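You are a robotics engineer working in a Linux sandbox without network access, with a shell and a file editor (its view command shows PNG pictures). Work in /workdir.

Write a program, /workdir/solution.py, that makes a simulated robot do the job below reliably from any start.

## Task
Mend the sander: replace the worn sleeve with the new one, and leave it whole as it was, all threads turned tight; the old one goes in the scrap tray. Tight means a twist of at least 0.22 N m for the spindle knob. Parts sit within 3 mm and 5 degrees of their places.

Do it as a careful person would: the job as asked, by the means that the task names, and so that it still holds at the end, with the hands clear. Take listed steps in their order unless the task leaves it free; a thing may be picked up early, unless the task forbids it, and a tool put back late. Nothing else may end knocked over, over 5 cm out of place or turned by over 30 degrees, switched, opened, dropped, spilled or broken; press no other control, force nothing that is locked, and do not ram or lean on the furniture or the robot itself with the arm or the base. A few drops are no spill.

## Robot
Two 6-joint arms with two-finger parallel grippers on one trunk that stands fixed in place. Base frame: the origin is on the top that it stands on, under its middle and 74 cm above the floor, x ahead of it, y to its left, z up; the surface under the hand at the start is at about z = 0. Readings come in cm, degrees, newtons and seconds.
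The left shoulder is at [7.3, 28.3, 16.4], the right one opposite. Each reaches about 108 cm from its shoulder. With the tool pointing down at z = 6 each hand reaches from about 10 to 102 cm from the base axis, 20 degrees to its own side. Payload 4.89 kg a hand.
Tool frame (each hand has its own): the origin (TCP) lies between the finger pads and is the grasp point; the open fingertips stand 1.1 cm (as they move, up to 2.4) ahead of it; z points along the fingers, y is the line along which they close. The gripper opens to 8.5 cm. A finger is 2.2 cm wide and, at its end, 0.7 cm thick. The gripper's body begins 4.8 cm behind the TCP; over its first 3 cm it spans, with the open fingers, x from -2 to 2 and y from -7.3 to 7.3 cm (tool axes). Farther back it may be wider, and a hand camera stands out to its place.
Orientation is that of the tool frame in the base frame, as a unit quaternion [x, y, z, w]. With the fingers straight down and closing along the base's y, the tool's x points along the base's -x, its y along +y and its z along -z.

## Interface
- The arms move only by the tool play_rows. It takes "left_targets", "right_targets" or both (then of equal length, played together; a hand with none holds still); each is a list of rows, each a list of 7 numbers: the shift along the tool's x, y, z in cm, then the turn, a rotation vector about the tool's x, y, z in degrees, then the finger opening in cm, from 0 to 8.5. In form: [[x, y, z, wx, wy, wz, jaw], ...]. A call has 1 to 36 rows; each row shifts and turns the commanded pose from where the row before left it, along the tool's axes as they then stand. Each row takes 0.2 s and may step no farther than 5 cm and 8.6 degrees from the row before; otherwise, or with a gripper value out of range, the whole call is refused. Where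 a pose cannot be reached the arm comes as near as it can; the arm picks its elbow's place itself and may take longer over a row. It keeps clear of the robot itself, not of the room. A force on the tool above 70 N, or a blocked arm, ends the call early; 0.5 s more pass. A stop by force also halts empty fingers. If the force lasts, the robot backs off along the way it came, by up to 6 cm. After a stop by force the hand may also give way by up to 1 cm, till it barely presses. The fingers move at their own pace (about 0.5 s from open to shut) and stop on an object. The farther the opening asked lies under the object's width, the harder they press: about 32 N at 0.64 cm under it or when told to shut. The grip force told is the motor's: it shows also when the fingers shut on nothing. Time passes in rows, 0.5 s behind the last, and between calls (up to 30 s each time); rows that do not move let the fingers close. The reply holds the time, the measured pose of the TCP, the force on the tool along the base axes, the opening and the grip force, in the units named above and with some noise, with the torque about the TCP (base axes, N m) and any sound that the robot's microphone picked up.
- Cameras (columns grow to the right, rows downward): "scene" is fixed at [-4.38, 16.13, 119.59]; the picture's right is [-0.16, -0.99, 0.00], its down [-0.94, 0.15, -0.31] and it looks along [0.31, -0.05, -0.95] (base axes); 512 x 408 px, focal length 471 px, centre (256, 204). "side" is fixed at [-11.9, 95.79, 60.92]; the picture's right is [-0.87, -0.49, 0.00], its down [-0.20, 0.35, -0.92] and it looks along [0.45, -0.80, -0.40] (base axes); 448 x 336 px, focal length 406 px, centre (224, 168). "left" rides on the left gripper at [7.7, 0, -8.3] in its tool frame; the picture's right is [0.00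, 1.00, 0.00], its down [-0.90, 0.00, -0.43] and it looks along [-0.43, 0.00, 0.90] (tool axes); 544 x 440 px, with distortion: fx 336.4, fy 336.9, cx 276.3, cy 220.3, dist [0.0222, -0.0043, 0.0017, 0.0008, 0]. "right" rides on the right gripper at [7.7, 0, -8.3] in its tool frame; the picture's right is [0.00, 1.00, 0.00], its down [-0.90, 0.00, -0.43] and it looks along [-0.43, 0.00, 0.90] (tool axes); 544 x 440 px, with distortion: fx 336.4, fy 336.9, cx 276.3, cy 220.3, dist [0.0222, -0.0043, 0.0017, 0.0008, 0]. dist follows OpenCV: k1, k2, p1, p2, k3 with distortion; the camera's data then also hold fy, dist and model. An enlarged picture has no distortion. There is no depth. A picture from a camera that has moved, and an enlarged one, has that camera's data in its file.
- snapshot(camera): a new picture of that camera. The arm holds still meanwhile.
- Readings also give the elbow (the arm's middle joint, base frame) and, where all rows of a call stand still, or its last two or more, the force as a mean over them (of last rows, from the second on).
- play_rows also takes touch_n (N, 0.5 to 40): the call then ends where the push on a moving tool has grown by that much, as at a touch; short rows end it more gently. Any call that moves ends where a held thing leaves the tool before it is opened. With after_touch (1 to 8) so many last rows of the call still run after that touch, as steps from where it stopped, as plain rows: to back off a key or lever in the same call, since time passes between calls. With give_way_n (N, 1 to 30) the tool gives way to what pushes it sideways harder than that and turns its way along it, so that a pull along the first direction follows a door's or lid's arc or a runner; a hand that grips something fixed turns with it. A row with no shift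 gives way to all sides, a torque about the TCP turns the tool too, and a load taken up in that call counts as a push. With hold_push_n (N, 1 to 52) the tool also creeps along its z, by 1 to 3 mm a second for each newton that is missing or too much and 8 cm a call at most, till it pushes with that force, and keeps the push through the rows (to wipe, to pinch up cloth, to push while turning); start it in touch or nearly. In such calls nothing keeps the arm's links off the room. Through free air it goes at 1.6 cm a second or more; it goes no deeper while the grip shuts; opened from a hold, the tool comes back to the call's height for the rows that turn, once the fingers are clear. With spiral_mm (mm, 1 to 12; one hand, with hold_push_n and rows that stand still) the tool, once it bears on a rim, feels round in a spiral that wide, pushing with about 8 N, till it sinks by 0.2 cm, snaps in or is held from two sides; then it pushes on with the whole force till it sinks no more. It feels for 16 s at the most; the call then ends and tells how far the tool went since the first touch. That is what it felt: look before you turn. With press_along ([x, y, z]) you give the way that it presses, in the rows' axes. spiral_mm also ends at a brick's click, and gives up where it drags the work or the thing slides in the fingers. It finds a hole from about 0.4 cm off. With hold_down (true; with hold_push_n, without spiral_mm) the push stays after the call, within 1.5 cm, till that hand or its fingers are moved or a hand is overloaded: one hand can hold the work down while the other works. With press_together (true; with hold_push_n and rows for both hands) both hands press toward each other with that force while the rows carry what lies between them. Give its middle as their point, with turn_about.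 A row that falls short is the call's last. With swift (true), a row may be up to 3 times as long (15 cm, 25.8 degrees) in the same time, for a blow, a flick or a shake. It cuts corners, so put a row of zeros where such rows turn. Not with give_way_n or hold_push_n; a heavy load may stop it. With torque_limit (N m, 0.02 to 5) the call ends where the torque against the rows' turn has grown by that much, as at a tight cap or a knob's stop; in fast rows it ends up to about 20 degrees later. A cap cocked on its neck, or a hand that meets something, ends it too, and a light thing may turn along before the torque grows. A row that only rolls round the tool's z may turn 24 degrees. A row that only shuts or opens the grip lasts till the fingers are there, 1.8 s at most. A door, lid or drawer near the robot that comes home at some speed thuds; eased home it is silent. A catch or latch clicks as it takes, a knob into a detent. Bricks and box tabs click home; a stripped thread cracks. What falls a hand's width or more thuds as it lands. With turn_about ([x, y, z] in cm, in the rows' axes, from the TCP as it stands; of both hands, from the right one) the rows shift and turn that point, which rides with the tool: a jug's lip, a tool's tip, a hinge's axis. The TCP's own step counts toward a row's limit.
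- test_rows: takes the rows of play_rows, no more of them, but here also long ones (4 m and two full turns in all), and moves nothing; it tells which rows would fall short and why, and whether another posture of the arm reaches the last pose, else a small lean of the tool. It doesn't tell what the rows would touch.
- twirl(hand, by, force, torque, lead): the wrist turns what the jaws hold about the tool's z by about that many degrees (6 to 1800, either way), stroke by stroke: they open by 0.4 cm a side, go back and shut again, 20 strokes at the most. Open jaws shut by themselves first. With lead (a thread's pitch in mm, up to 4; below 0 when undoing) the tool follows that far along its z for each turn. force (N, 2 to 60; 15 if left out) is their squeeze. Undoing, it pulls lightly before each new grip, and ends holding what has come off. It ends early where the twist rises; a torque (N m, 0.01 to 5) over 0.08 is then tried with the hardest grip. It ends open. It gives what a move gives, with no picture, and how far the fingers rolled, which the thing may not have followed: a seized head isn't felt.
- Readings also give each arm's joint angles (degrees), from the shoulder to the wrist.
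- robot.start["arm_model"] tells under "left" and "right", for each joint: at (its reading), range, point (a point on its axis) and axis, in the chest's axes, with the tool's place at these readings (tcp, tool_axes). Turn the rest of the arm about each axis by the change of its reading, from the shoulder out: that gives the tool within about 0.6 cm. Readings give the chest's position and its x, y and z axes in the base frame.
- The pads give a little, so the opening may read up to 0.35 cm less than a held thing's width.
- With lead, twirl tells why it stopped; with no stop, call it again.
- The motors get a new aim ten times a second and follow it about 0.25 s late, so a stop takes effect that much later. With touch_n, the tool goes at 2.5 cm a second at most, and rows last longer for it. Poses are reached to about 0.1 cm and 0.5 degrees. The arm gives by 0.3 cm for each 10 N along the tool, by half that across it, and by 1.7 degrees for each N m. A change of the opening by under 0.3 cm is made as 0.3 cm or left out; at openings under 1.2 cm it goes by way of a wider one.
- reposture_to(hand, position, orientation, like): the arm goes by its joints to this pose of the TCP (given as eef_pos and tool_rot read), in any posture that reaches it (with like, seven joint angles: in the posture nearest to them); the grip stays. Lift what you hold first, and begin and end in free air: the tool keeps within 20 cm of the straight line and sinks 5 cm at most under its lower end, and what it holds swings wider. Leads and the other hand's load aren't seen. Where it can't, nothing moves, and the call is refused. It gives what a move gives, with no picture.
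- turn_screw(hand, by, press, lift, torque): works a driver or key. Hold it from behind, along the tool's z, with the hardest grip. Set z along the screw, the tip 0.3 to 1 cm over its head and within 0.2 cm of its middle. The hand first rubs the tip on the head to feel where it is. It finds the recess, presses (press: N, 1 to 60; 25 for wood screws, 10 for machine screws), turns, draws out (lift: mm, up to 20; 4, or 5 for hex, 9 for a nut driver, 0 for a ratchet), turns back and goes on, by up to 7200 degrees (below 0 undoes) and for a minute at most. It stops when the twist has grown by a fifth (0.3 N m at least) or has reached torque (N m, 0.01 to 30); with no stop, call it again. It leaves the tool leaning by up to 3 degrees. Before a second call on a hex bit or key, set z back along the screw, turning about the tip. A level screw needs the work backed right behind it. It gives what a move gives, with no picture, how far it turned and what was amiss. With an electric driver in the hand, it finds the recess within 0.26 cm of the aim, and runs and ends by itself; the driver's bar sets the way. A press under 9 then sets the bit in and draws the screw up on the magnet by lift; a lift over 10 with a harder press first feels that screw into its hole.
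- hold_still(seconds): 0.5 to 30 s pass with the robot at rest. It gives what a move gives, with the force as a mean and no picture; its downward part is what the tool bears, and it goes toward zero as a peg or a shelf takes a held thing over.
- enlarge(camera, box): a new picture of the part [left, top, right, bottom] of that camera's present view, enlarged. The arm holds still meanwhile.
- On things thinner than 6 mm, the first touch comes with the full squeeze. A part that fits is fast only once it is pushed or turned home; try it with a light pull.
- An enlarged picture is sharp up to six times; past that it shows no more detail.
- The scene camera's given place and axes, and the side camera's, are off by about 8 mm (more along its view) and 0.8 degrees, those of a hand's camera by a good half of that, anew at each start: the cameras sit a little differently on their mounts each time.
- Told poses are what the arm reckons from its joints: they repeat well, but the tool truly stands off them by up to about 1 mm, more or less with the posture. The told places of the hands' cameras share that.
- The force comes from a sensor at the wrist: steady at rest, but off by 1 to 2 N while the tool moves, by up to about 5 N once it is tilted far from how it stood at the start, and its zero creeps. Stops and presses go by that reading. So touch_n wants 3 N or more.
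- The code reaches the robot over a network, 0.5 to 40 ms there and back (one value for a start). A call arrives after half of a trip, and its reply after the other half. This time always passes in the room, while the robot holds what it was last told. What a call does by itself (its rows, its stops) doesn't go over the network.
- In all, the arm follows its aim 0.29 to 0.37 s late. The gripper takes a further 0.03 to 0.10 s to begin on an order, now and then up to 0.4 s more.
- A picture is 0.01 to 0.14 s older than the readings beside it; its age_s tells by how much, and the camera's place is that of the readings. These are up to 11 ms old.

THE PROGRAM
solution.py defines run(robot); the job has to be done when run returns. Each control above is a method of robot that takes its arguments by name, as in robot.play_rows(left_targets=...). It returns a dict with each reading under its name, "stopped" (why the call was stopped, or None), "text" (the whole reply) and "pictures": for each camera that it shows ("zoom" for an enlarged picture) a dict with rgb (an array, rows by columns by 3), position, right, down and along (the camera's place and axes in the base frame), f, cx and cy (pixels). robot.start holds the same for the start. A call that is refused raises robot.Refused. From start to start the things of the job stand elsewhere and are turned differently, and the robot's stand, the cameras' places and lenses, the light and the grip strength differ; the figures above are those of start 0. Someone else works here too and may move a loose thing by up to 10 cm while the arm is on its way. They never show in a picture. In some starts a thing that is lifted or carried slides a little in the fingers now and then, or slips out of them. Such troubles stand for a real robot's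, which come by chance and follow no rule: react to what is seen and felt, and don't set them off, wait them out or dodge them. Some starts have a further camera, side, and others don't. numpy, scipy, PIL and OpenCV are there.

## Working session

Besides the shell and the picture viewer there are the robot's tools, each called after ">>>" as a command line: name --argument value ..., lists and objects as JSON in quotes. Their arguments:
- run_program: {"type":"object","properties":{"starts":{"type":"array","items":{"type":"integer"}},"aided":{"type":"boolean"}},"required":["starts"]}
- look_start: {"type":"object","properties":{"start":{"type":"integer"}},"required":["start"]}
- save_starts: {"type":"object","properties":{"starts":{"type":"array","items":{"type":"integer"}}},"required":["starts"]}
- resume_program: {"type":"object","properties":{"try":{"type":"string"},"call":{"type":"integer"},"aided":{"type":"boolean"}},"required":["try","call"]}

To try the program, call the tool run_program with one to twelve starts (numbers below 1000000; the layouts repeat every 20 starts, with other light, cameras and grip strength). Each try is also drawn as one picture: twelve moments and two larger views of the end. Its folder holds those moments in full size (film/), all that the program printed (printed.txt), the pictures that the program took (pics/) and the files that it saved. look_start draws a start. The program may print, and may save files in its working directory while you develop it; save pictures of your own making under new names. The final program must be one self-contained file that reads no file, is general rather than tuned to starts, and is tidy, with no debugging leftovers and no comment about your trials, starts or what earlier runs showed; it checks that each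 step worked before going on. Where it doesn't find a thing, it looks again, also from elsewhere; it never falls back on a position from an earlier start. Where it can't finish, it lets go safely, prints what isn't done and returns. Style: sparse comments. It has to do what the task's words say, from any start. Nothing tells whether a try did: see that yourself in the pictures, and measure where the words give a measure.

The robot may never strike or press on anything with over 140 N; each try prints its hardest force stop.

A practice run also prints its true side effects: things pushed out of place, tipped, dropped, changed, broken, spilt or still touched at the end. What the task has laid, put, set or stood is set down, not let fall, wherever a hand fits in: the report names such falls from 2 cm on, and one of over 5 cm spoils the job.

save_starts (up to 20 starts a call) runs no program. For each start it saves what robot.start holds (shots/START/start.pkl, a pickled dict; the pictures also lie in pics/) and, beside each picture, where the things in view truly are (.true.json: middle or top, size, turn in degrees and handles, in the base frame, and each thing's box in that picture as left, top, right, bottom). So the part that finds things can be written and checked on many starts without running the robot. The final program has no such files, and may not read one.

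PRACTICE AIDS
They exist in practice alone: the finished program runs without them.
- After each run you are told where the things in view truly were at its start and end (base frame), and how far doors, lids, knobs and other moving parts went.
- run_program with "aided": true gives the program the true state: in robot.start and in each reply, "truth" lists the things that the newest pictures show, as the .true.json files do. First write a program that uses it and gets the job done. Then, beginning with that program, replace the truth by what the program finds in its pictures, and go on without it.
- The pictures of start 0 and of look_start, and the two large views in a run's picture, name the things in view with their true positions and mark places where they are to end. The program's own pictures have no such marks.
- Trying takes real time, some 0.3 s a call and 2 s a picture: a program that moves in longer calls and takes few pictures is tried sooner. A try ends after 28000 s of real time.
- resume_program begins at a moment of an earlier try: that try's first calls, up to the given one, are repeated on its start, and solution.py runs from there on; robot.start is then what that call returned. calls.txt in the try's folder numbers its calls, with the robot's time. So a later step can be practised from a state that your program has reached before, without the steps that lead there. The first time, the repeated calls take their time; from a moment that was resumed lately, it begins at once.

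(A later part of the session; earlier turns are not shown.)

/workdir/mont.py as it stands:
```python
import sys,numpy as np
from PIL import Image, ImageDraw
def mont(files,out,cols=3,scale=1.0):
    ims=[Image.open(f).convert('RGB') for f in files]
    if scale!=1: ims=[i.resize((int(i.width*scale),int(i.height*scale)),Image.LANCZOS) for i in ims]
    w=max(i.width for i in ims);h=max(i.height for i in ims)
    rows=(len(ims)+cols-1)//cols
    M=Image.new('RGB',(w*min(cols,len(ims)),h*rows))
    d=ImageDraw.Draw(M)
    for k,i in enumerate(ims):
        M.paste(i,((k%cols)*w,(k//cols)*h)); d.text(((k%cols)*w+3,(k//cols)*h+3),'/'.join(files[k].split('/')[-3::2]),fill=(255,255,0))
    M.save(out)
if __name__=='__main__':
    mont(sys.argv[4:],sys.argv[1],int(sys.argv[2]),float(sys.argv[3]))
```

```bash
cd /workdir; cut -c1-130 runs/007_start0/printed.txt | head -12; python3 mont.py pics/a.png 3 0.9 $(ls runs/007_start0/pics/*.png | grep -v /000_ | grep -v _side | tail -9)
```

```text
 t 333.1 p [23.23, 5.85, 19.17] yaw 0.5 F [-0.2, 0.0, -0.2] M [-0.03, -0.03, 0.0] op 6.48 0.0 j6 54.8 stop  []
 t 334.2 p [23.25, 5.95, 19.2] yaw 0.5 F [0.4, 0.1, 0.4] M [-0.02, 0.06, 0.01] op 4.28 9.4 j6 54.8 stop  []
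 t 335.2 p [23.27, 5.95, 19.5] yaw 0.5 F [0.0, -0.7, -0.2] M [0.06, -0.04, 0.0] op 4.28 8.3 j6 54.8 stop  []
 t 336.0 p [23.25, 5.97, 19.8] yaw 0.5 F [-0.2, -0.2, -0.4] M [0.03, -0.01, -0.01] op 4.28 9.1 j6 54.8 stop  []
 t 336.9 p [23.24, 5.95, 20.07] yaw 0.5 F [-0.2, -0.4, -0.4] M [0.04, -0.03, 0.0] op 4.28 9.0 j6 54.8 stop  []
 t 337.8 p [23.25, 5.96, 20.39] yaw 0.5 F [0.0, -0.4, -0.6] M [0.06, 0.0, 0.0] op 4.28 8.5 j6 54.8 stop  []
 t 339.7 p [23.26, 5.93, 23.03] yaw 0.5 F [0.1, -0.1, -0.5] M [-0.02, 0.01, -0.02] op 4.28 8.8 j6 54.8 stop  []
 t 341.5 p [23.25, 5.93, 25.57] yaw 0.5 F [-0.2, 0.0, -0.1] M [0.02, -0.03, -0.01] op 4.28 8.9 j6 54.8 stop  []
 t 343.4 p [23.28, 5.95, 28.11] yaw 0.5 F [0.1, -0.7, -0.6] M [0.09, 0.0, -0.03] op 4.28 8.4 j6 54.8 stop  []
 t 345.3 p [23.24, 5.91, 30.68] yaw 0.5 F [0.2, -0.5, -0.2] M [0.08, 0.03, -0.01] op 4.28 9.1 j6 54.8 stop  []
 t 347.1 p [23.2, 5.92, 33.32] yaw 0.5 F [-0.4, -0.3, 0.1] M [0.03, -0.05, -0.03] op 4.28 8.5 j6 54.8 stop  []
     rubber drum [23.2, 6.0, 15.2] y-90.0 t0; new sleeve [27.1, -17.9, 3.8] y-77.0 t0; collar washer [16.8, 14.4, 11.9] y-138.0 t0
```

View /workdir/pics/a.png

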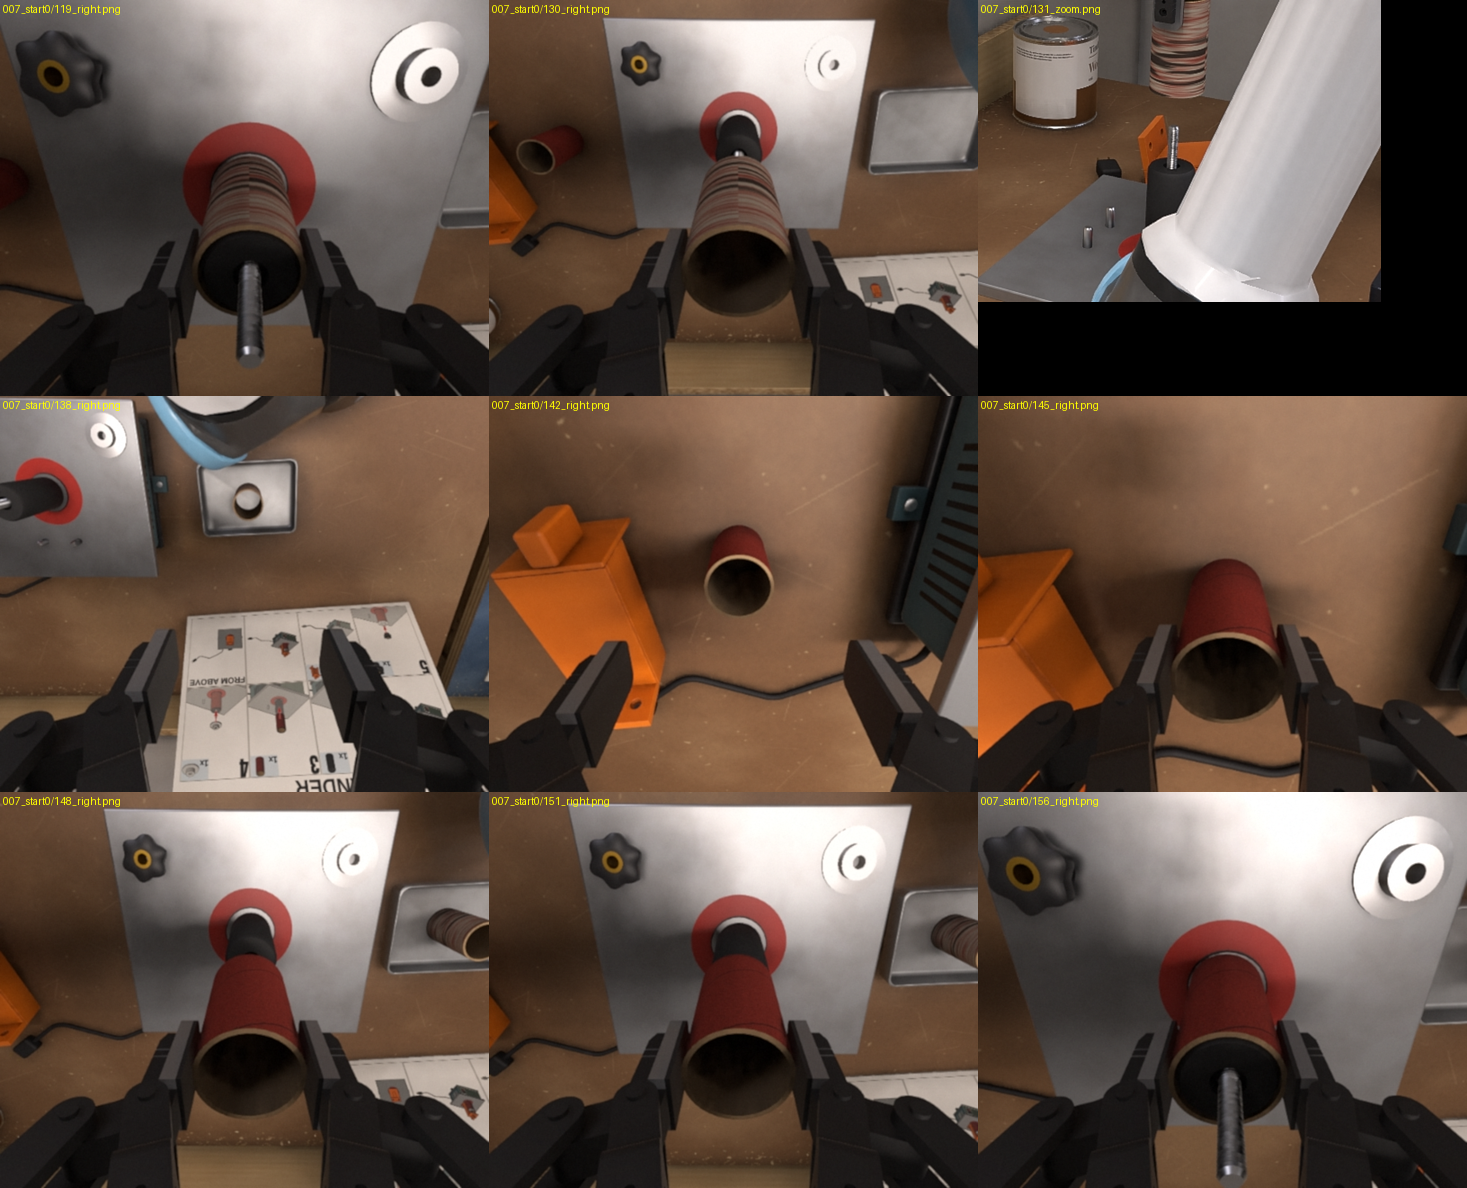

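```bash
cd /workdir; cat > dev/lib1.py <<'E'
import numpy as np, cv2, pickle
from scipy.spatial.transform import Rotation as Rot
DOWN=np.diag([-1.,1.,-1.])
def rz(a): return Rot.from_euler('z',a,degrees=True).as_matrix()
def ry(a): return Rot.from_euler('y',a,degrees=True).as_matrix()
def down(yaw=0,tilt=0): return rz(yaw)@ry(-tilt)@DOWN
def wrap(a): return (a+180)%360-180
class Arm:
    def __init__(s,robot,hand,st):
        s.robot=robot;s.hand=hand;s.st=st;s.jaw=st[hand+'_opening'] if st[hand+'_opening']<8.4 else 8.5
        if st[hand+'_grasp_force']>3: s.jaw=0
    @property
    def p(s): return np.array(s.st[s.hand+'_eef_pos'])
    @property
    def R(s): return Rot.from_quat(s.st[s.hand+'_tool_rot']).as_matrix()
    @property
    def F(s): return np.array(s.st[s.hand+'_force'])
    @property
    def M(s): return np.array(s.st[s.hand+'_moment'])
    @property
    def j(s): return s.st[s.hand+'_joint angles']
    @property
    def yaw(s):
        y=np.degrees(np.arctan2(-s.R[0,1],s.R[1,1])); ref=s.j[0]-s.j[-1]
        return ref+wrap(y-ref)
    def show(s,tag=''):
        h=s.hand;t=s.st
        print(tag,'t',t['t'],'p',t[h+'_eef_pos'],'yaw %.1f'%s.yaw,'F',t[h+'_force'],'M',t[h+'_moment'],'op',t[h+'_opening'],t[h+'_grasp_force'],'j6',t[h+'_joint angles'][-1],(t['stopped'] or '')[:90],s.extra())
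    def extra(s): return [l[:200] for l in s.st['text'].split('\n') if not l.startswith(('left_','right_','chest','t:','right joints','left joints','stopped in'))]
    def take(s,r):
        s.st.clear(); s.st.update(r)
        if s.extra(): print('  NOTE t',r['t'],s.extra())
        if r['stopped'] and 'as was asked' not in r['stopped']: print('  STOP t',r['t'],r['stopped'])
        return r
    def rows(s,rows,**kw):
        for i in range(0,len(rows),36):
            r=s.take(s.robot.play_rows(**{s.hand+'_targets':[[float(v) for v in r] for r in rows[i:i+36]]},**kw))
            if r['stopped']: break
        return r
    def plan(s,p,yaw,step=4.,p0=None,y0=None):
        R0=s.R if p0 is None else down(y0)
        if p0 is None: p0,y0=s.p,s.yaw
        d=np.array(p,float)-p0
        lean=Rot.from_matrix(R0.T@down(y0)).as_rotvec(degrees=True)
        turn=20 if np.linalg.norm(d)<.01 else 8
        n=int(max(1,np.ceil(np.linalg.norm(d)/step),np.ceil(np.hypot(yaw-y0,np.linalg.norm(lean))/turn)))
        Rs=[rz((yaw-y0)*i/n)@R0@Rot.from_rotvec(lean*i/n,degrees=True).as_matrix() for i in range(n+1)]
        return [[*(a.T@d/n),*Rot.from_matrix(a.T@b).as_rotvec(degrees=True),s.jaw] for a,b in zip(Rs,Rs[1:])]
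    def roll(s,a,rise=0,turn=22,**kw):
        n=int(np.ceil(abs(a)/turn))
        return s.rows([[0,0,-rise/n,0,0,-a/n,s.jaw]]*n,**kw)
    def go(s,p,yaw=None,step=4.,fine=False,**kw):
        yaw=s.yaw if yaw is None else yaw
        r=s.rows(s.plan(p,yaw,step),**kw)
        if fine and not r['stopped']:
            for k in range(3):
                if np.linalg.norm(s.p-p)<.035 and Rot.from_matrix(s.R.T@down(yaw)).magnitude()<.004: break
                r=s.rows(s.plan(p,yaw,step))
        return r
    def by(s,d,step=4.,**kw):
        n=int(np.ceil(np.linalg.norm(d)/step))
        return s.rows([[*(s.R.T@np.array(d,float)/n),0,0,0,s.jaw]]*n,**kw)
    def grip(s,j):
        s.jaw=j; return s.rows([[0,0,0,0,0,0,j]])
    def snap(s):
        r=s.robot.snapshot(camera=s.hand); s.seen=r; return r['pictures'][s.hand]
    def zoom(s,box):
        r=s.robot.enlarge(camera=s.hand,box=box); s.seen=r; return r['pictures']['zoom']
    def can(s,*legs):
        rows=[];p0=y0=None
        for p,y in legs:
            rows+=s.plan(p,y,15,p0,y0) if p0 is not None and False else []
            R0=s.R if p0 is None else down(y0)
            if p0 is None: p0,y0=s.p,s.yaw
            n=int(max(1,np.ceil(abs(y-y0)/60)))
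            for i in range(n): rows.append([*((rz((y-y0)*i/n)@R0).T@(np.array(p)-p0)/n),0,0,-(y-y0)/n,s.jaw])
            p0,y0=np.array(p,float),y
        r=s.robot.test_rows(**{s.hand+'_targets':[[float(v) for v in r] for r in rows]})
        return 'fall short' not in r['text'],r['text']
def truth(r,name):
    return ([t for t in r['truth'] if t['name']==name]+[None])[0]
def tr(r):
    print('    ','; '.join('%s %s y%s t%s'%(t['name'],t['centre'],t['yaw'],t['tilt']) for t in r['truth'] if 'centre' in t and t['name'] not in('leaflet','wood stain tin')))
E
cat > dev/a1.py <<'E'
def run(robot):
    st=dict(robot.start)
    A=Arm(robot,'right',st);L=Arm(robot,'left',st)
    c=np.array(truth(st,'worn sleeve')['centre'][:2])
    ns=np.array(truth(st,'new sleeve')['centre'][:2])
    P=lambda xy,z:np.array([xy[0],xy[1],z])
    def inhand(name,tag):
        A.snap();t=truth(A.seen,name)
        if t is None: print('INHAND',tag,name,'not seen');A.show();raise SystemExit
        o=A.R.T@(np.array(t['centre'])-A.p)
        print('INHAND',tag,name,o.round(2),'tilt',t['tilt'],'yaw',round(wrap(t['yaw']-A.yaw)),'op',st['right_opening'],st['right_grasp_force'],'t',st['t'],t['centre'])
        if st['right_grasp_force']<2: tr(A.seen);raise SystemExit
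        return A.R@o
    def where(name,guess,z,yaw):
        A.go(P(guess,z),yaw);A.snap();t=truth(A.seen,name)
        print('WHERE',name,guess,t and (t['centre'],t['tilt']))
        return np.array(t['centre'][:2]),t['yaw']
    def setdown(xy,z,yaw,opening,name,top):
        A.go(P(xy,top),yaw);inhand(name,'over')
        A.go(P(xy,z+1.2),yaw);inhand(name,'low')
        A.by([0,0,-2],step=.25,touch_n=3);A.show('set')
        A.grip(opening);A.go(P(xy,top),yaw)
    spots=[];taken=[ns]
    for need in (11,8,8):
        cand=[np.array([x,y]) for x in np.arange(20,c[0]+8,1.5) for y in np.arange(-55,c[1]-20,1.5)]
        cand=[q for q in cand if min(np.linalg.norm(q-t) for t in taken)>need+3 and np.linalg.norm(q-[6,-42])>23]
        cand+=[c+[25,-6],c+[29,-20]]
        cand=[q for q in cand if min(np.linalg.norm(q-t) for t in taken)>need+3]
        q=cand[-2] if need==11 else min(cand,key=lambda q:np.linalg.norm(q-c))
        spots.append(q);taken.append(q)
    print('spots',spots)
    try:
        L.rows(L.plan([38,46,50],0) if False else [[*(L.R.T@(np.array([38,46,50])-L.p)/14),0,0,0,8.5]]*14)
        A.go([30,0,50],0);A.snap()
        A.go([30,-28,50],0);A.snap()
        for y,z in ((-90,36),(0,42),(90,34),(180,36)):
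            A.go(P(c+[2,0],z),y);A.snap()
        A.grip(4.5);A.go(P(c+[2.2,0],29.5),180,fine=True);A.go(P(c+[2.2,0],27),180,step=1,fine=True);A.grip(0);A.show('guard');inhand('spindle guard','grip');gp=A.p
        A.by([0,0,3],step=.5);inhand('spindle guard','up3');A.by([3,0,10]);inhand('spindle guard','up')
        setdown(spots[0],15.8,180,4.5,'spindle guard',40)
        A.grip(8.5)
        for y,z in ((180,32),(90,28),(0,30),(-90,28)):
            A.go(P(c,z),y);A.snap();A.zoom([186,140,366,286])
        ky=truth(A.seen,'spindle knob')['yaw']
        y0=A.j[0]-170;y0=y0+(ky+30-y0)%60
        A.grip(4.6);A.go(P(c,26),y0,fine=True);A.go(P(c,23.7),y0,step=1,fine=True)
        print(A.can((A.p,y0+300)))
        z=23.7
        for k in range(14):
            A.grip(0);A.show('gripped')
            A.roll(240 if y0+300>A.j[0]+173 else 300,rise=.104);A.show('turned');f0=A.F[2];z=A.p[2]
            A.by([0,0,.3],step=.1,touch_n=4);A.show('pull')
            if not st['stopped'] and A.F[2]>f0-2.5: break
            A.by([0,0,z-A.p[2]-1e-3]);A.grip(4.6);A.roll(y0-A.yaw);A.go(P(c,z),y0,fine=True)
        inhand('spindle knob','off');A.zoom([206,240,346,353])
        A.by([0,0,3],step=1);inhand('spindle knob','up')
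        A.roll(90-A.yaw)
        setdown(spots[1],3.3,90,5,'spindle knob',30)
        A.grip(4.2);A.go(P(c,30),90);A.go(P(c,25),90,fine=True);A.snap();A.go(P(c,21.9),90,step=1,fine=True);A.grip(0);inhand('collar washer','grip');A.zoom([206,240,346,353])
        A.by([0,0,4],step=1);inhand('collar washer','up')
        setdown(spots[2],2.9,90,4.2,'collar washer',30)
        A.grip(6.3);A.go(P(c,30),90);A.go(P(c,24),90,fine=True);A.snap();A.go(P(c,19.2),90,step=1,fine=True);A.grip(3.7);inhand('worn sleeve','grip')
        A.by([0,0,13],step=1.5);inhand('worn sleeve','up')
        tray=np.array(truth(robot.start,'scrap')['top'][:2])
        ok=[(y,A.can((P(tray,32),y),(P(tray,8),y))) for y in (90,135,180,45,0,-45,-90)];print([(y,o[0]) for y,o in ok])
        setdown(tray,8.2,[y for y,o in ok if o[0]][0],5.8,'worn sleeve',32)
        A.grip(8.5);A.go(P(ns,32),90)
        q,_=where('new sleeve',ns,18,90)
        q,_=where('new sleeve',q,13,90);A.grip(6.3)
        A.go(P(q,7.8),90,step=1.5,fine=True);A.grip(3.7);inhand('new sleeve','grip')
        A.by([0,0,3],step=1);inhand('new sleeve','up3');A.go(P(q,32),90);inhand('new sleeve','up');A.go(P(c,32),90);o=inhand('new sleeve','over')
        A.go(P(c-o[:2],27.4),90,step=1.5,fine=True);A.by([0,0,-9],step=.5,touch_n=10);A.show('sleeve on');A.grip(6.3);A.go(P(c,32),90)
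        A.grip(8.5);A.go(P(spots[2],32),90);q,_=where('collar washer',spots[2],12,90);A.grip(4.2);q,_=where('collar washer',q,7,90)
        A.go(P(q,2.9),90,step=1.5,fine=True);A.grip(0);inhand('collar washer','grip')
        A.go(P(q,27),90);inhand('collar washer','up');A.go(P(c,27),90);o=inhand('collar washer','over');A.zoom([206,240,346,353])
        A.go(P(c-o[:2],25.6),90,step=1.5,fine=True);A.by([0,0,-4.5],step=.3,touch_n=5);A.show('washer on');A.grip(4.2);A.go(P(c,30),90)
        A.grip(8.5);A.go(P(spots[1],30),90);q,ky=where('spindle knob',spots[1],12,90);A.grip(4.8);y=60+(ky+30-60)%60;q,_=where('spindle knob',q,8,y)
        A.go(P(q,3.3),y,step=1.5,fine=True);A.grip(0);inhand('spindle knob','grip')
        A.go(P(q,28),y);inhand('spindle knob','up');A.go(P(c,28),y);y1=A.j[0]+168;A.roll(y1-y);o=inhand('spindle knob','over');A.zoom([206,240,346,353])
        A.go(P(c-o[:2],26.2),y1,step=1.5,fine=True);A.by([0,0,-2.5],step=.2,touch_n=4);A.show('knob on');inhand('spindle knob','on')
        for k in range(12):
            A.roll(-300,rise=-.104,turn=15 if k<6 else 8,torque_limit=.15);A.show('turned');z=A.p[2]
            if st['stopped']: break
            A.grip(4.6);A.roll(y1-A.yaw);A.go(P(c,z),y1,fine=True);A.grip(0)
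        for k in range(12):
            A.roll(-2);A.show('tight')
            if A.M[2]>.4: break
        A.grip(4.8);A.go(P(c,40));A.snap();tr(A.seen)
        A.grip(8.5);A.roll(180-A.yaw);A.go(P(spots[0],40),180);q,gy=where('spindle guard',spots[0],24,180);A.grip(4.5)
        y=gy+270;q=q+(rz(gy+90)@[-.5,0,0])[:2]
        A.go(P(q,19),y,fine=True);A.go(P(q,15.8),y,step=1,fine=True);A.grip(0);inhand('spindle guard','grip')
        A.go(P(q,32),y);inhand('spindle guard','up');A.go(P(c+[12,0],32),180);o=inhand('spindle guard','near')
        A.go(P(c+[2.7,0]-o[:2],29.5),180,step=2,fine=True);inhand('spindle guard','over');A.zoom([186,50,366,196])
        A.by([0,0,-3.2],step=.25,touch_n=5);A.show('guard on');A.grip(4.5);A.go(P(c,42));A.snap();tr(A.seen)
    except SystemExit:
        A.grip(8.5);A.go(P(A.p,max(A.p[2],40)));A.snap();tr(A.seen)
E
cat dev/lib1.py dev/a1.py > solution.py
```

```text
(no output)
```

>>> run_program --starts '[0]' --aided true

```text
start 0: the program crashed; ended at 237 s after 198 calls; force stops 0; side effects: sp worn is still touched; picture: runs/008_start0/film.png
truly, at the start (base frame, cm): new sleeve middle [27.1, -17.9, 3.8], turned -77.0 degrees; collar washer middle [23.2, 6.0, 19.7], turned -90.0 degrees; spindle guard middle [25.9, 6.0, 19.0], turned -90.0 degrees; spindle knob middle [23.2, 6.0, 21.6], turned -90.0 degrees; worn sleeve middle [23.2, 6.0, 15.2], turned -90.0 degrees; scrap top [25.2, 31.0, 0.4], turned -87.0 degrees; leaflet middle [55.3, 41.1, 13.3], turned -85.0 degrees
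truly, at the end (base frame, cm): rubber drum middle [23.2, 6.0, 15.2], turned -90.0 degrees; new sleeve middle [27.1, -17.9, 3.8], turned -77.0 degrees; collar washer middle [26.0, -29.5, 0.7], turned -83.0 degrees; spindle guard middle [48.8, 0.1, 7.8], turned -90.0 degrees; spindle knob middle [52.3, -13.8, 1.2], turned -180.0 degrees; worn sleeve middle [23.2, 6.0, 28.1], turned -90.0 degrees; scrap top [25.2, 31.0, 0.4], turned -87.0 degrees; scrap tray middle [25.2, 31.0, 1.5], turned -87.0 degrees
.8 p [23.21, 5.96, 24.38] yaw 179.7 F [-4.4, -3.4, 0.6] M [-0.04, 0.0, -0.03] op 3.4 32.0 j6 -124.6  []
pull t 169.1 p [23.21, 5.96, 24.38] yaw 179.7 F [-0.1, 0.0, -0.3] M [-0.09, 0.06, -0.02] op 3.4 31.4 j6 -124.7 stopped in row 3 (right hand): the force on the tool changed by as much as was asked; the  []
gripped t 179.1 p [23.19, 5.96, 24.42] yaw -60.4 F [-0.2, 0.0, 0.5] M [-0.02, -0.02, -0.02] op 3.4 31.7 j6 115.4  []
turned t 182.0 p [23.19, 5.96, 24.49] yaw 179.8 F [0.2, 0.0, 0.3] M [-0.01, 0.01, 0.01] op 3.4 32.1 j6 -124.8  []
pull t 183.3 p [23.19, 5.96, 24.81] yaw 179.8 F [-0.5, -0.4, -0.3] M [0.05, -0.08, -0.03] op 3.4 31.4 j6 -124.7  []
INHAND off spindle knob [ 0.01 -0.05  2.21] tilt 0 yaw 90 op 3.4 31.4 t 183.3 [23.2, 6.0, 22.6]
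INHAND up spindle knob [ 0.01 -0.07  2.12] tilt 0 yaw 90 op 3.4 32.2 t 184.6 [23.2, 6.0, 25.7]
INHAND over spindle knob [-0.04  0.01  2.2 ] tilt 0 yaw 91 op 3.4 31.7 t 188.8 [52.2, -14.0, 27.8]
INHAND low spindle knob [-0.05 -0.07  2.17] tilt 0 yaw 90 op 3.4 31.7 t 190.9 [52.3, -13.8, 2.3]
set t 192.9 p [52.25, -13.87, 3.34] yaw 89.8 F [0.5, -0.2, 0.8] M [0.01, 0.05, -0.01] op 3.4 31.4 j6 -72.9 stopped in row 7 (right hand): the force on the tool changed by as much as was asked; the  []
INHAND grip collar washer [-0.04 -0.01  2.24] tilt 0 yaw -180 op 2.4 32.1 t 208.5 [23.2, 6.0, 19.7]
INHAND up collar washer [-0.08 -0.01  2.26] tilt 0 yaw -180 op 2.4 31.6 t 210.1 [23.2, 6.0, 23.6]
INHAND over collar washer [-0.02  0.04  2.23] tilt 0 yaw -174 op 2.36 32.0 t 212.7 [26.0, -29.4, 27.8]
INHAND low collar washer [ 0.02 -0.02  2.19] tilt 0 yaw -174 op 2.36 32.0 t 214.8 [26.0, -29.6, 2.1]
set t 217.1 p [25.98, -29.58, 4.28] yaw 89.8 F [-0.1, -0.5, 0.1] M [0.05, -0.04, -0.03] op 2.36 31.7 j6 -92.6  []
INHAND grip worn sleeve [-0.06 -0.04  4.1 ] tilt 0 yaw -180 op 4.24 18.9 t 233.7 [23.2, 6.0, 15.2]
INHAND up worn sleeve [-0.04 -0.02  4.08] tilt 0 yaw -180 op 4.24 18.5 t 236.2 [23.2, 6.0, 28.1]
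[(90, False), (135, False), (180, False), (45, False), (0, False), (-45, False), (-90, False)]
Traceback (most recent call last):
  File "solution.py", line 149, in run
    setdown(tray,8.2,[y for y,o in ok if o[0]][0],5.8,'worn sleeve',32)
                     ~~~~~~~~~~~~~~~~~~~~~~~~~^^^
IndexError: list index out of range
```

```bash
cd /workdir; cut -c1-190 runs/008_start0/printed.txt
```

```text
spots [array([48.2,  0. ]), array([ 52.2, -14. ]), array([ 26. , -29.5])]
guard t 30.1 p [25.4, 5.97, 26.98] yaw 180.0 F [-0.6, 0.2, 0.4] M [-0.08, -0.01, -0.04] op 1.8 32.0 j6 -127.1  []
INHAND grip spindle guard [ 0.53 -0.03  7.98] tilt 0 yaw 90 op 1.8 32.0 t 30.1 [25.9, 6.0, 19.0]
INHAND up3 spindle guard [ 0.51 -0.01  7.98] tilt 0 yaw 90 op 1.8 31.7 t 32.0 [25.9, 6.0, 22.0]
INHAND up spindle guard [0.51 0.   7.99] tilt 0 yaw 90 op 1.8 31.2 t 33.3 [28.9, 6.0, 32.0]
INHAND over spindle guard [ 0.46 -0.02  7.93] tilt 0 yaw 90 op 1.8 31.8 t 35.2 [48.7, 0.1, 32.1]
INHAND low spindle guard [ 0.49 -0.04  7.98] tilt 0 yaw 90 op 1.8 31.5 t 37.1 [48.8, 0.1, 9.0]
set t 39.2 p [48.26, 0.01, 15.76] yaw 180.0 F [-0.4, 0.3, 0.5] M [-0.05, -0.01, -0.02] op 1.8 31.9 j6 -148.2 stopped in row 7 (right hand): the force on the tool changed by as much as was as
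(False, 'right hand would fall short: row 5 (row 5: joint 6 at its end (1 is at the shoulder); short by 0.2 cm and 9.0 degrees; another posture of the arm reaches the last pose)')
gripped t 66.1 p [23.22, 5.95, 23.7] yaw -59.7 F [-0.4, -1.3, 0.3] M [0.25, -0.27, 0.01] op 3.4 31.6 j6 114.9  []
turned t 68.9 p [23.15, 5.96, 23.8] yaw 180.2 F [-2.9, -0.5, 0.5] M [0.23, 0.02, -0.06] op 3.4 31.8 j6 -125.1  []
pull t 70.2 p [23.15, 5.96, 23.8] yaw 180.3 F [-0.2, 0.3, -0.3] M [-0.01, 0.02, -0.01] op 3.4 31.4 j6 -125.3 stopped in row 3 (right hand): the force on the tool changed by as much as was as
gripped t 80.2 p [23.19, 6.0, 23.84] yaw -60.1 F [-1.1, -0.6, 1.1] M [-0.01, 0.03, -0.03] op 3.4 31.7 j6 115.3  []
turned t 83.2 p [23.19, 5.96, 23.91] yaw 180.0 F [3.7, -1.4, -0.2] M [0.25, 0.0, -0.04] op 3.4 31.8 j6 -124.9  []
pull t 84.5 p [23.19, 5.96, 23.91] yaw 180.2 F [0.4, -0.5, -0.3] M [0.03, 0.0, 0.02] op 3.4 32.0 j6 -125.1 stopped in row 3 (right hand): the force on the tool changed by as much as was aske
gripped t 94.5 p [23.19, 5.99, 23.87] yaw -60.3 F [-0.4, -0.4, 0.1] M [0.04, -0.07, -0.01] op 3.4 31.6 j6 115.4  []
turned t 97.4 p [23.2, 5.96, 23.96] yaw 179.7 F [-0.2, -0.2, 0.3] M [0.01, -0.04, -0.04] op 3.4 31.4 j6 -124.6  []
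pull t 98.7 p [23.2, 5.96, 23.96] yaw 179.7 F [0.2, 0.2, -0.1] M [-0.05, 0.02, 0.0] op 3.4 32.2 j6 -124.6 stopped in row 3 (right hand): the force on the tool changed by as much as was asked
gripped t 108.7 p [23.18, 5.96, 23.91] yaw -60.0 F [0.7, 0.0, 0.4] M [-0.02, 0.07, 0.01] op 3.4 31.7 j6 114.9  []
turned t 111.6 p [23.21, 5.96, 23.98] yaw 180.1 F [0.4, 1.8, -0.9] M [-0.37, 0.03, -0.05] op 3.4 32.0 j6 -125.0  []
pull t 112.8 p [23.21, 5.96, 23.98] yaw 180.2 F [-0.2, -0.1, -0.1] M [-0.02, 0.03, -0.03] op 3.4 31.6 j6 -125.1 stopped in row 3 (right hand): the force on the tool changed by as much as was
gripped t 122.8 p [23.2, 5.93, 24.07] yaw -60.3 F [-0.7, -0.5, 0.2] M [0.04, -0.07, -0.01] op 3.4 32.0 j6 115.1  []
turned t 125.7 p [23.17, 5.97, 24.14] yaw 179.7 F [-0.2, -0.2, 0.1] M [-0.03, 0.0, -0.05] op 3.4 31.9 j6 -124.7  []
pull t 127.0 p [23.17, 5.97, 24.14] yaw 179.7 F [-0.2, 0.3, -0.9] M [-0.09, -0.01, -0.01] op 3.4 31.8 j6 -124.6 stopped in row 3 (right hand): the force on the tool changed by as much as was
gripped t 137.0 p [23.14, 6.03, 24.14] yaw -60.0 F [-3.5, -0.3, 0.3] M [0.12, -0.03, -0.03] op 3.4 32.4 j6 115.3  []
turned t 140.2 p [23.26, 5.97, 24.23] yaw 180.0 F [-0.8, -1.2, -0.4] M [0.03, 0.02, -0.08] op 3.4 31.8 j6 -124.8  []
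pull t 141.4 p [23.26, 5.97, 24.23] yaw 180.0 F [0.0, -0.6, -0.1] M [0.03, 0.05, -0.05] op 3.4 31.4 j6 -124.9 stopped in row 3 (right hand): the force on the tool changed by as much as was a
gripped t 150.8 p [23.22, 5.89, 24.18] yaw -60.1 F [-0.2, 0.2, 0.4] M [-0.04, -0.03, -0.01] op 3.4 31.9 j6 115.1  []
turned t 153.7 p [23.13, 5.96, 24.28] yaw 180.2 F [-3.0, 0.8, 0.8] M [-0.19, 0.21, -0.04] op 3.4 31.9 j6 -125.2  []
pull t 154.9 p [23.13, 5.96, 24.28] yaw 180.6 F [-3.7, 1.1, 0.6] M [-0.07, 0.03, -0.04] op 3.4 31.8 j6 -125.5 stopped in row 3 (right hand): the force on the tool changed by as much as was a
gripped t 164.9 p [23.19, 5.97, 24.33] yaw -60.3 F [-2.5, -1.5, 0.1] M [0.0, 0.01, -0.02] op 3.4 31.8 j6 115.1  []
turned t 167.8 p [23.21, 5.96, 24.38] yaw 179.7 F [-4.4, -3.4, 0.6] M [-0.04, 0.0, -0.03] op 3.4 32.0 j6 -124.6  []
pull t 169.1 p [23.21, 5.96, 24.38] yaw 179.7 F [-0.1, 0.0, -0.3] M [-0.09, 0.06, -0.02] op 3.4 31.4 j6 -124.7 stopped in row 3 (right hand): the force on the tool changed by as much as was 
gripped t 179.1 p [23.19, 5.96, 24.42] yaw -60.4 F [-0.2, 0.0, 0.5] M [-0.02, -0.02, -0.02] op 3.4 31.7 j6 115.4  []
turned t 182.0 p [23.19, 5.96, 24.49] yaw 179.8 F [0.2, 0.0, 0.3] M [-0.01, 0.01, 0.01] op 3.4 32.1 j6 -124.8  []
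pull t 183.3 p [23.19, 5.96, 24.81] yaw 179.8 F [-0.5, -0.4, -0.3] M [0.05, -0.08, -0.03] op 3.4 31.4 j6 -124.7  []
INHAND off spindle knob [ 0.01 -0.05  2.21] tilt 0 yaw 90 op 3.4 31.4 t 183.3 [23.2, 6.0, 22.6]
INHAND up spindle knob [ 0.01 -0.07  2.12] tilt 0 yaw 90 op 3.4 32.2 t 184.6 [23.2, 6.0, 25.7]
INHAND over spindle knob [-0.04  0.01  2.2 ] tilt 0 yaw 91 op 3.4 31.7 t 188.8 [52.2, -14.0, 27.8]
INHAND low spindle knob [-0.05 -0.07  2.17] tilt 0 yaw 90 op 3.4 31.7 t 190.9 [52.3, -13.8, 2.3]
set t 192.9 p [52.25, -13.87, 3.34] yaw 89.8 F [0.5, -0.2, 0.8] M [0.01, 0.05, -0.01] op 3.4 31.4 j6 -72.9 stopped in row 7 (right hand): the force on the tool changed by as much as was aske
INHAND grip collar washer [-0.04 -0.01  2.24] tilt 0 yaw -180 op 2.4 32.1 t 208.5 [23.2, 6.0, 19.7]
INHAND up collar washer [-0.08 -0.01  2.26] tilt 0 yaw -180 op 2.4 31.6 t 210.1 [23.2, 6.0, 23.6]
INHAND over collar washer [-0.02  0.04  2.23] tilt 0 yaw -174 op 2.36 32.0 t 212.7 [26.0, -29.4, 27.8]
INHAND low collar washer [ 0.02 -0.02  2.19] tilt 0 yaw -174 op 2.36 32.0 t 214.8 [26.0, -29.6, 2.1]
set t 217.1 p [25.98, -29.58, 4.28] yaw 89.8 F [-0.1, -0.5, 0.1] M [0.05, -0.04, -0.03] op 2.36 31.7 j6 -92.6  []
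INHAND grip worn sleeve [-0.06 -0.04  4.1 ] tilt 0 yaw -180 op 4.24 18.9 t 233.7 [23.2, 6.0, 15.2]
INHAND up worn sleeve [-0.04 -0.02  4.08] tilt 0 yaw -180 op 4.24 18.5 t 236.2 [23.2, 6.0, 28.1]
[(90, False), (135, False), (180, False), (45, False), (0, False), (-45, False), (-90, False)]
Traceback (most recent call last):
  File "solution.py", line 149, in run
    setdown(tray,8.2,[y for y,o in ok if o[0]][0],5.8,'worn sleeve',32)
                     ~~~~~~~~~~~~~~~~~~~~~~~~~^^^
IndexError: list index out of range
```

```bash
cd /workdir; python3 - <<'E'
s=open('dev/lib1.py').read()
s=s.replace("ref=s.j[0]-s.j[-1]","ref=(s.j[0]-s.j[-1])*(1 if s.hand=='right' else -1)")
open('dev/lib1.py','w').write(s)
E
cat > dev/e6.py <<'E'
def run(robot):
    st=dict(robot.start)
    A=Arm(robot,'right',st);L=Arm(robot,'left',st)
    c=np.array(truth(st,'worn sleeve')['centre'][:2])
    tray=np.array(truth(robot.start,'scrap')['top'][:2])
    P=lambda xy,z:np.array([xy[0],xy[1],z])
    def probe(H,q,z,top):
        out=[]
        for y in (-180,-135,-90,-45,0,45,90,135,180):
            ok,t=H.can((P(q,top),y),(P(q,z),y))
            out.append('%d:%s'%(y,'ok' if ok else t.split(': ',2)[2].split(' (')[0].split(';')[0].replace('the arm would meet','')[:22]))
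        return ' | '.join(out)
    for park in ([38,46,50],[45,35,55],[40,25,70],[35,60,50]):
        L.go(park,0);A.go(P(c,36),0)
        print('park',park,L.j);print('  R tray',probe(A,tray,8,32));print('  R spindle',probe(A,c,18,32))
    A.go([35,-35,45],0);L.go([38,35,50],0);L.go(P(c,36),0);L.show()
    print('  L tray',probe(L,tray,8,32));print('  L spindle',probe(L,c,18,32))
    L.go([38,46,50],0)
    for q in ([14.5,-22],[20,-20],[26,-30],[30,-40],[38,-45],[20,-30],[25,-50],[12,-12]):
        print('  R',q,probe(A,q,2.6,32))
E
cat dev/lib1.py dev/e6.py > solution.py
```

```text
(no output)
```

>>> run_program --starts '[0,9,18]' --aided true

```text
start 0: the program ran to its end; ended at 29 s after 174 calls; force stops 0; side effects: none; picture: runs/009_start0/film.png
truly, at the start (base frame, cm): new sleeve middle [27.1, -17.9, 3.8], turned -77.0 degrees; collar washer middle [23.2, 6.0, 19.7], turned -90.0 degrees; spindle guard middle [25.9, 6.0, 19.0], turned -90.0 degrees; spindle knob middle [23.2, 6.0, 21.6], turned -90.0 degrees; worn sleeve middle [23.2, 6.0, 15.2], turned -90.0 degrees; scrap top [25.2, 31.0, 0.4], turned -87.0 degrees; leaflet middle [55.3, 41.1, 13.3], turned -85.0 degrees
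truly, at the end (base frame, cm): new sleeve middle [27.1, -17.9, 3.8], turned -77.0 degrees; collar washer middle [23.2, 6.0, 19.7], turned -90.0 degrees; spindle guard middle [25.9, 6.0, 19.0], turned -90.0 degrees; spindle knob middle [23.2, 6.0, 21.6], turned -90.0 degrees; worn sleeve middle [23.2, 6.0, 15.2], turned -90.0 degrees; scrap top [25.2, 31.0, 0.4], turned -87.0 degrees
 -180: the other arm | -135: the other arm | -90: the other arm | -45: the other arm | 0: the other arm | 45: the other arm | 90: the other arm | 135: the other arm | 180: the other arm
  R spindle -180:joint 6 at its end | -135:joint 6 at its end | -90:ok | -45:ok | 0:ok | 45:ok | 90:ok | 135:ok | 180:ok
park [35, 60, 50] [-54.9, -18.5, 0.0, 81.5, 62.9, 90.1, -54.9]
  R tray -180: the other arm | -135: the other arm | -90: the other arm | -45: the other arm | 0: the other arm | 45: the other arm | 90: the other arm | 135: the other arm | 180: the other arm
  R spindle -180:joint 6 at its end | -135:joint 6 at its end | -90:ok | -45:ok | 0:ok | 45:ok | 90:ok | 135:ok | 180:ok
 t 22.6 p [23.21, 5.96, 36.13] yaw 0.1 F [0.7, -0.5, 0.2] M [0.1, 0.12, 0.01] op 8.52 0.1 j6 45.0  []
  L tray -180:joint 6 at its end | -135:ok | -90:ok | -45:ok | 0: the robot's body | 45:ok | 90:ok | 135:ok | 180:ok
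  L spindle -180:ok | -135:ok | -90:ok | -45:ok | 0:ok | 45:ok | 90:ok | 135:joint 6 at its end | 180:joint 6 at its end
  R [14.5, -22] -180:joint 6 at its end | -135: the robot's body | -90: the robot's body | -45: the robot's body | 0: the robot's body | 45: the robot's body | 90: the robot's body | 135: the robot's body | 180: the robot's body
  R [20, -20] -180:joint 6 at its end | -135:ok | -90:ok | -45:ok | 0:ok | 45:ok | 90:ok | 135:ok | 180:ok
  R [26, -30] -180: the robot's body | -135: the robot's body | -90: the robot's body | -45: the robot's body | 0: the robot's body | 45: the robot's body | 90: the robot's body | 135: the robot's body | 180:joint 6 at its end
  R [30, -40] -180: the robot's body | -135: the robot's body | -90: the robot's body | -45: the robot's body | 0: the robot's body | 45: the robot's body | 90: the robot's body | 135: the robot's body | 180:joint 6 at its end
  R [38, -45] -180:ok | -135:ok | -90:ok | -45:ok | 0:ok | 45:ok | 90:ok | 135:ok | 180:joint 6 at its end
  R [20, -30] -180: the robot's body | -135: the robot's body | -90: the robot's body | -45: the robot's body | 0: the robot's body | 45: the robot's body | 90: the robot's body | 135: the robot's body | 180:joint 6 at its end
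  R [25, -50] -180: the robot's body | -135: the robot's body | -90: the robot's body | -45: the robot's body | 0: the robot's body | 45: the robot's body | 90: the robot's body | 135:joint 6 at its end | 180:joint 6 at its end
  R [12, -12] -180:joint 6 at its end | -135:joint 6 at its end | -90:ok | -45:ok | 0:ok | 45:ok | 90:ok | 135:ok | 180:ok

start 9: the program ran to its end; ended at 28 s after 174 calls; force stops 0; side effects: none; picture: runs/009_start9/film.png
truly, at the start (base frame, cm): new sleeve middle [14.5, -22.1, 3.8], turned 126.0 degrees; collar washer middle [23.2, -4.0, 19.7], turned -90.0 degrees; spindle guard middle [25.9, -4.0, 19.0], turned -90.0 degrees; spindle knob middle [23.2, -4.0, 21.6], turned -90.0 degrees; worn sleeve middle [23.2, -4.0, 15.2], turned -90.0 degrees; scrap top [25.2, 21.0, 0.4], turned -87.0 degrees; leaflet middle [46.4, 27.5, 13.3], turned -92.0 degrees; wood stain tin middle [58.7, -53.0, 5.9], turned -54.0 degrees
truly, at the end (base frame, cm): new sleeve middle [14.5, -22.1, 3.8], turned 126.0 degrees; collar washer middle [23.2, -4.0, 19.7], turned -90.0 degrees; spindle guard middle [25.9, -4.0, 19.0], turned -90.0 degrees; spindle knob middle [23.2, -4.0, 21.6], turned -90.0 degrees; worn sleeve middle [23.2, -4.0, 15.2], turned -90.0 degrees; scrap top [25.2, 21.0, 0.4], turned -87.0 degrees
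y -180:joint 6 at its end | -135: the other arm | -90: the other arm | -45: the other arm | 0: the other arm | 45: the other arm | 90: the other arm | 135: the other arm | 180: the other arm
  R spindle -180:joint 6 at its end | -135:joint 6 at its end | -90:ok | -45:ok | 0:ok | 45:ok | 90:ok | 135:ok | 180:ok
park [35, 60, 50] [-54.7, -18.4, 0.0, 81.8, 63.4, 89.8, -54.7]
  R tray -180:joint 6 at its end | -135:joint 6 at its end | -90: the other arm | -45: the other arm | 0: the other arm | 45: the other arm | 90: the other arm | 135: the other arm | 180: the other arm
  R spindle -180:joint 6 at its end | -135:joint 6 at its end | -90:ok | -45:ok | 0:ok | 45:ok | 90:ok | 135:ok | 180:ok
 t 22.4 p [23.06, -4.01, 36.19] yaw -0.3 F [0.1, -0.1, 0.1] M [0.0, 0.02, 0.02] op 8.51 0.1 j6 53.4  []
  L tray -180:ok | -135:ok | -90:ok | -45:ok | 0:ok | 45:ok | 90:ok | 135:ok | 180:joint 6 at its end
  L spindle -180:ok | -135:ok | -90:ok | -45:ok | 0:ok | 45:ok | 90:ok | 135:joint 6 at its end | 180:joint 6 at its end
  R [14.5, -22] -180:joint 6 at its end | -135: the robot's body | -90: the robot's body | -45: the robot's body | 0: the robot's body | 45: the robot's body | 90: the robot's body | 135: the robot's body | 180: the robot's body
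  R [20, -20] -180:joint 6 at its end | -135:ok | -90:ok | -45:ok | 0:ok | 45:ok | 90:ok | 135:ok | 180:ok
  R [26, -30] -180: the robot's body | -135: the robot's body | -90: the robot's body | -45: the robot's body | 0: the robot's body | 45: the robot's body | 90: the robot's body | 135: the robot's body | 180:joint 6 at its end
  R [30, -40] -180: the robot's body | -135: the robot's body | -90: the robot's body | -45: the robot's body | 0: the robot's body | 45: the robot's body | 90: the robot's body | 135: the robot's body | 180:joint 6 at its end
  R [38, -45] -180:ok | -135:ok | -90:ok | -45:ok | 0:ok | 45:ok | 90:ok | 135:ok | 180:joint 6 at its end
  R [20, -30] -180: the robot's body | -135: the robot's body | -90: the robot's body | -45: the robot's body | 0: the robot's body | 45: the robot's body | 90: the robot's body | 135: the robot's body | 180:joint 6 at its end
  R [25, -50] -180: the robot's body | -135: the robot's body | -90: the robot's body | -45: the robot's body | 0: the robot's body | 45: the robot's body | 90: the robot's body | 135:joint 6 at its end | 180:joint 6 at its end
  R [12, -12] -180:joint 6 at its end | -135:joint 6 at its end | -90:ok | -45:ok | 0:ok | 45:ok | 90:ok | 135:ok | 180:ok

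start 18: the program ran to its end; ended at 24 s after 174 calls; force stops 0; side effects: none; picture: runs/009_start18/film.png
truly, at the start (base frame, cm): new sleeve middle [28.6, -13.4, 3.8], turned 141.0 degrees; collar washer middle [33.2, 11.0, 19.7], turned -90.0 degrees; spindle guard middle [35.9, 11.0, 19.0], turned -90.0 degrees; spindle knob middle [33.2, 11.0, 21.6], turned -90.0 degrees; worn sleeve middle [33.2, 11.0, 15.2], turned -90.0 degrees; scrap top [35.2, 36.0, 0.4], turned -87.0 degrees; leaflet middle [63.9, 39.9, 13.3], turned -85.0 degrees
truly, at the end (base frame, cm): new sleeve middle [28.6, -13.4, 3.8], turned 141.0 degrees; collar washer middle [33.2, 11.0, 19.7], turned -90.0 degrees; spindle guard middle [35.9, 11.0, 19.0], turned -90.0 degrees; spindle knob middle [33.2, 11.0, 21.6], turned -90.0 degrees; worn sleeve middle [33.2, 11.0, 15.2], turned -90.0 degrees; scrap top [35.2, 36.0, 0.4], turned -87.0 degrees
 end | -90:joint 3 at its end | -45:joint 3 at its end | 0:joint 3 at its end | 45:joint 3 at its end | 90:joint 3 at its end | 135:joint 3 at its end | 180:joint 3 at its end
  R spindle -180:joint 6 at its end | -135:joint 6 at its end | -90:ok | -45:ok | 0:ok | 45:ok | 90:ok | 135:ok | 180:ok
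park [35, 60, 50] [-54.9, -18.6, 0.0, 82.0, 63.2, 90.0, -54.9]
  R tray -180:joint 6 at its end | -135:joint 6 at its end | -90:joint 3 at its end | -45:joint 3 at its end | 0:joint 3 at its end | 45:joint 3 at its end | 90:joint 3 at its end | 135:joint 3 at its end | 180:joint 3 at its end
  R spindle -180:joint 6 at its end | -135:joint 6 at its end | -90:ok | -45:ok | 0:ok | 45:ok | 90:ok | 135:ok | 180:ok
 t 19.9 p [33.17, 10.99, 35.93] yaw 0.0 F [-0.1, -0.3, 0.0] M [0.05, -0.01, -0.02] op 8.51 0.1 j6 30.1  []
  L tray -180:joint 6 at its end | -135:ok | -90:ok | -45:ok | 0:ok | 45:ok | 90:ok | 135:ok | 180:ok
  L spindle -180:ok | -135:ok | -90:ok | -45:ok | 0:ok | 45:ok | 90:ok | 135:ok | 180:joint 6 at its end
  R [14.5, -22] -180:joint 6 at its end | -135: the robot's body | -90: the robot's body | -45: the robot's body | 0: the robot's body | 45: the robot's body | 90: the robot's body | 135: the robot's body | 180: the robot's body
  R [20, -20] -180:joint 6 at its end | -135:ok | -90:ok | -45:ok | 0:ok | 45:ok | 90:ok | 135:ok | 180:ok
  R [26, -30] -180: the robot's body | -135: the robot's body | -90: the robot's body | -45: the robot's body | 0: the robot's body | 45: the robot's body | 90: the robot's body | 135: the robot's body | 180:joint 6 at its end
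  R [30, -40] -180: the robot's body | -135: the robot's body | -90: the robot's body | -45: the robot's body | 0: the robot's body | 45: the robot's body | 90: the robot's body | 135: the robot's body | 180:joint 6 at its end
  R [38, -45] -180:ok | -135:ok | -90:ok | -45:ok | 0:ok | 45:ok | 90:ok | 135:ok | 180:joint 6 at its end
  R [20, -30] -180: the robot's body | -135: the robot's body | -90: the robot's body | -45: the robot's body | 0: the robot's body | 45: the robot's body | 90: the robot's body | 135: the robot's body | 180:joint 6 at its end
  R [25, -50] -180: the robot's body | -135: the robot's body | -90: the robot's body | -45: the robot's body | 0: the robot's body | 45: the robot's body | 90: the robot's body | 135:joint 6 at its end | 180:joint 6 at its end
  R [12, -12] -180:joint 6 at its end | -135:joint 6 at its end | -90:ok | -45:ok | 0:ok | 45:ok | 90:ok | 135:ok | 180:ok
```

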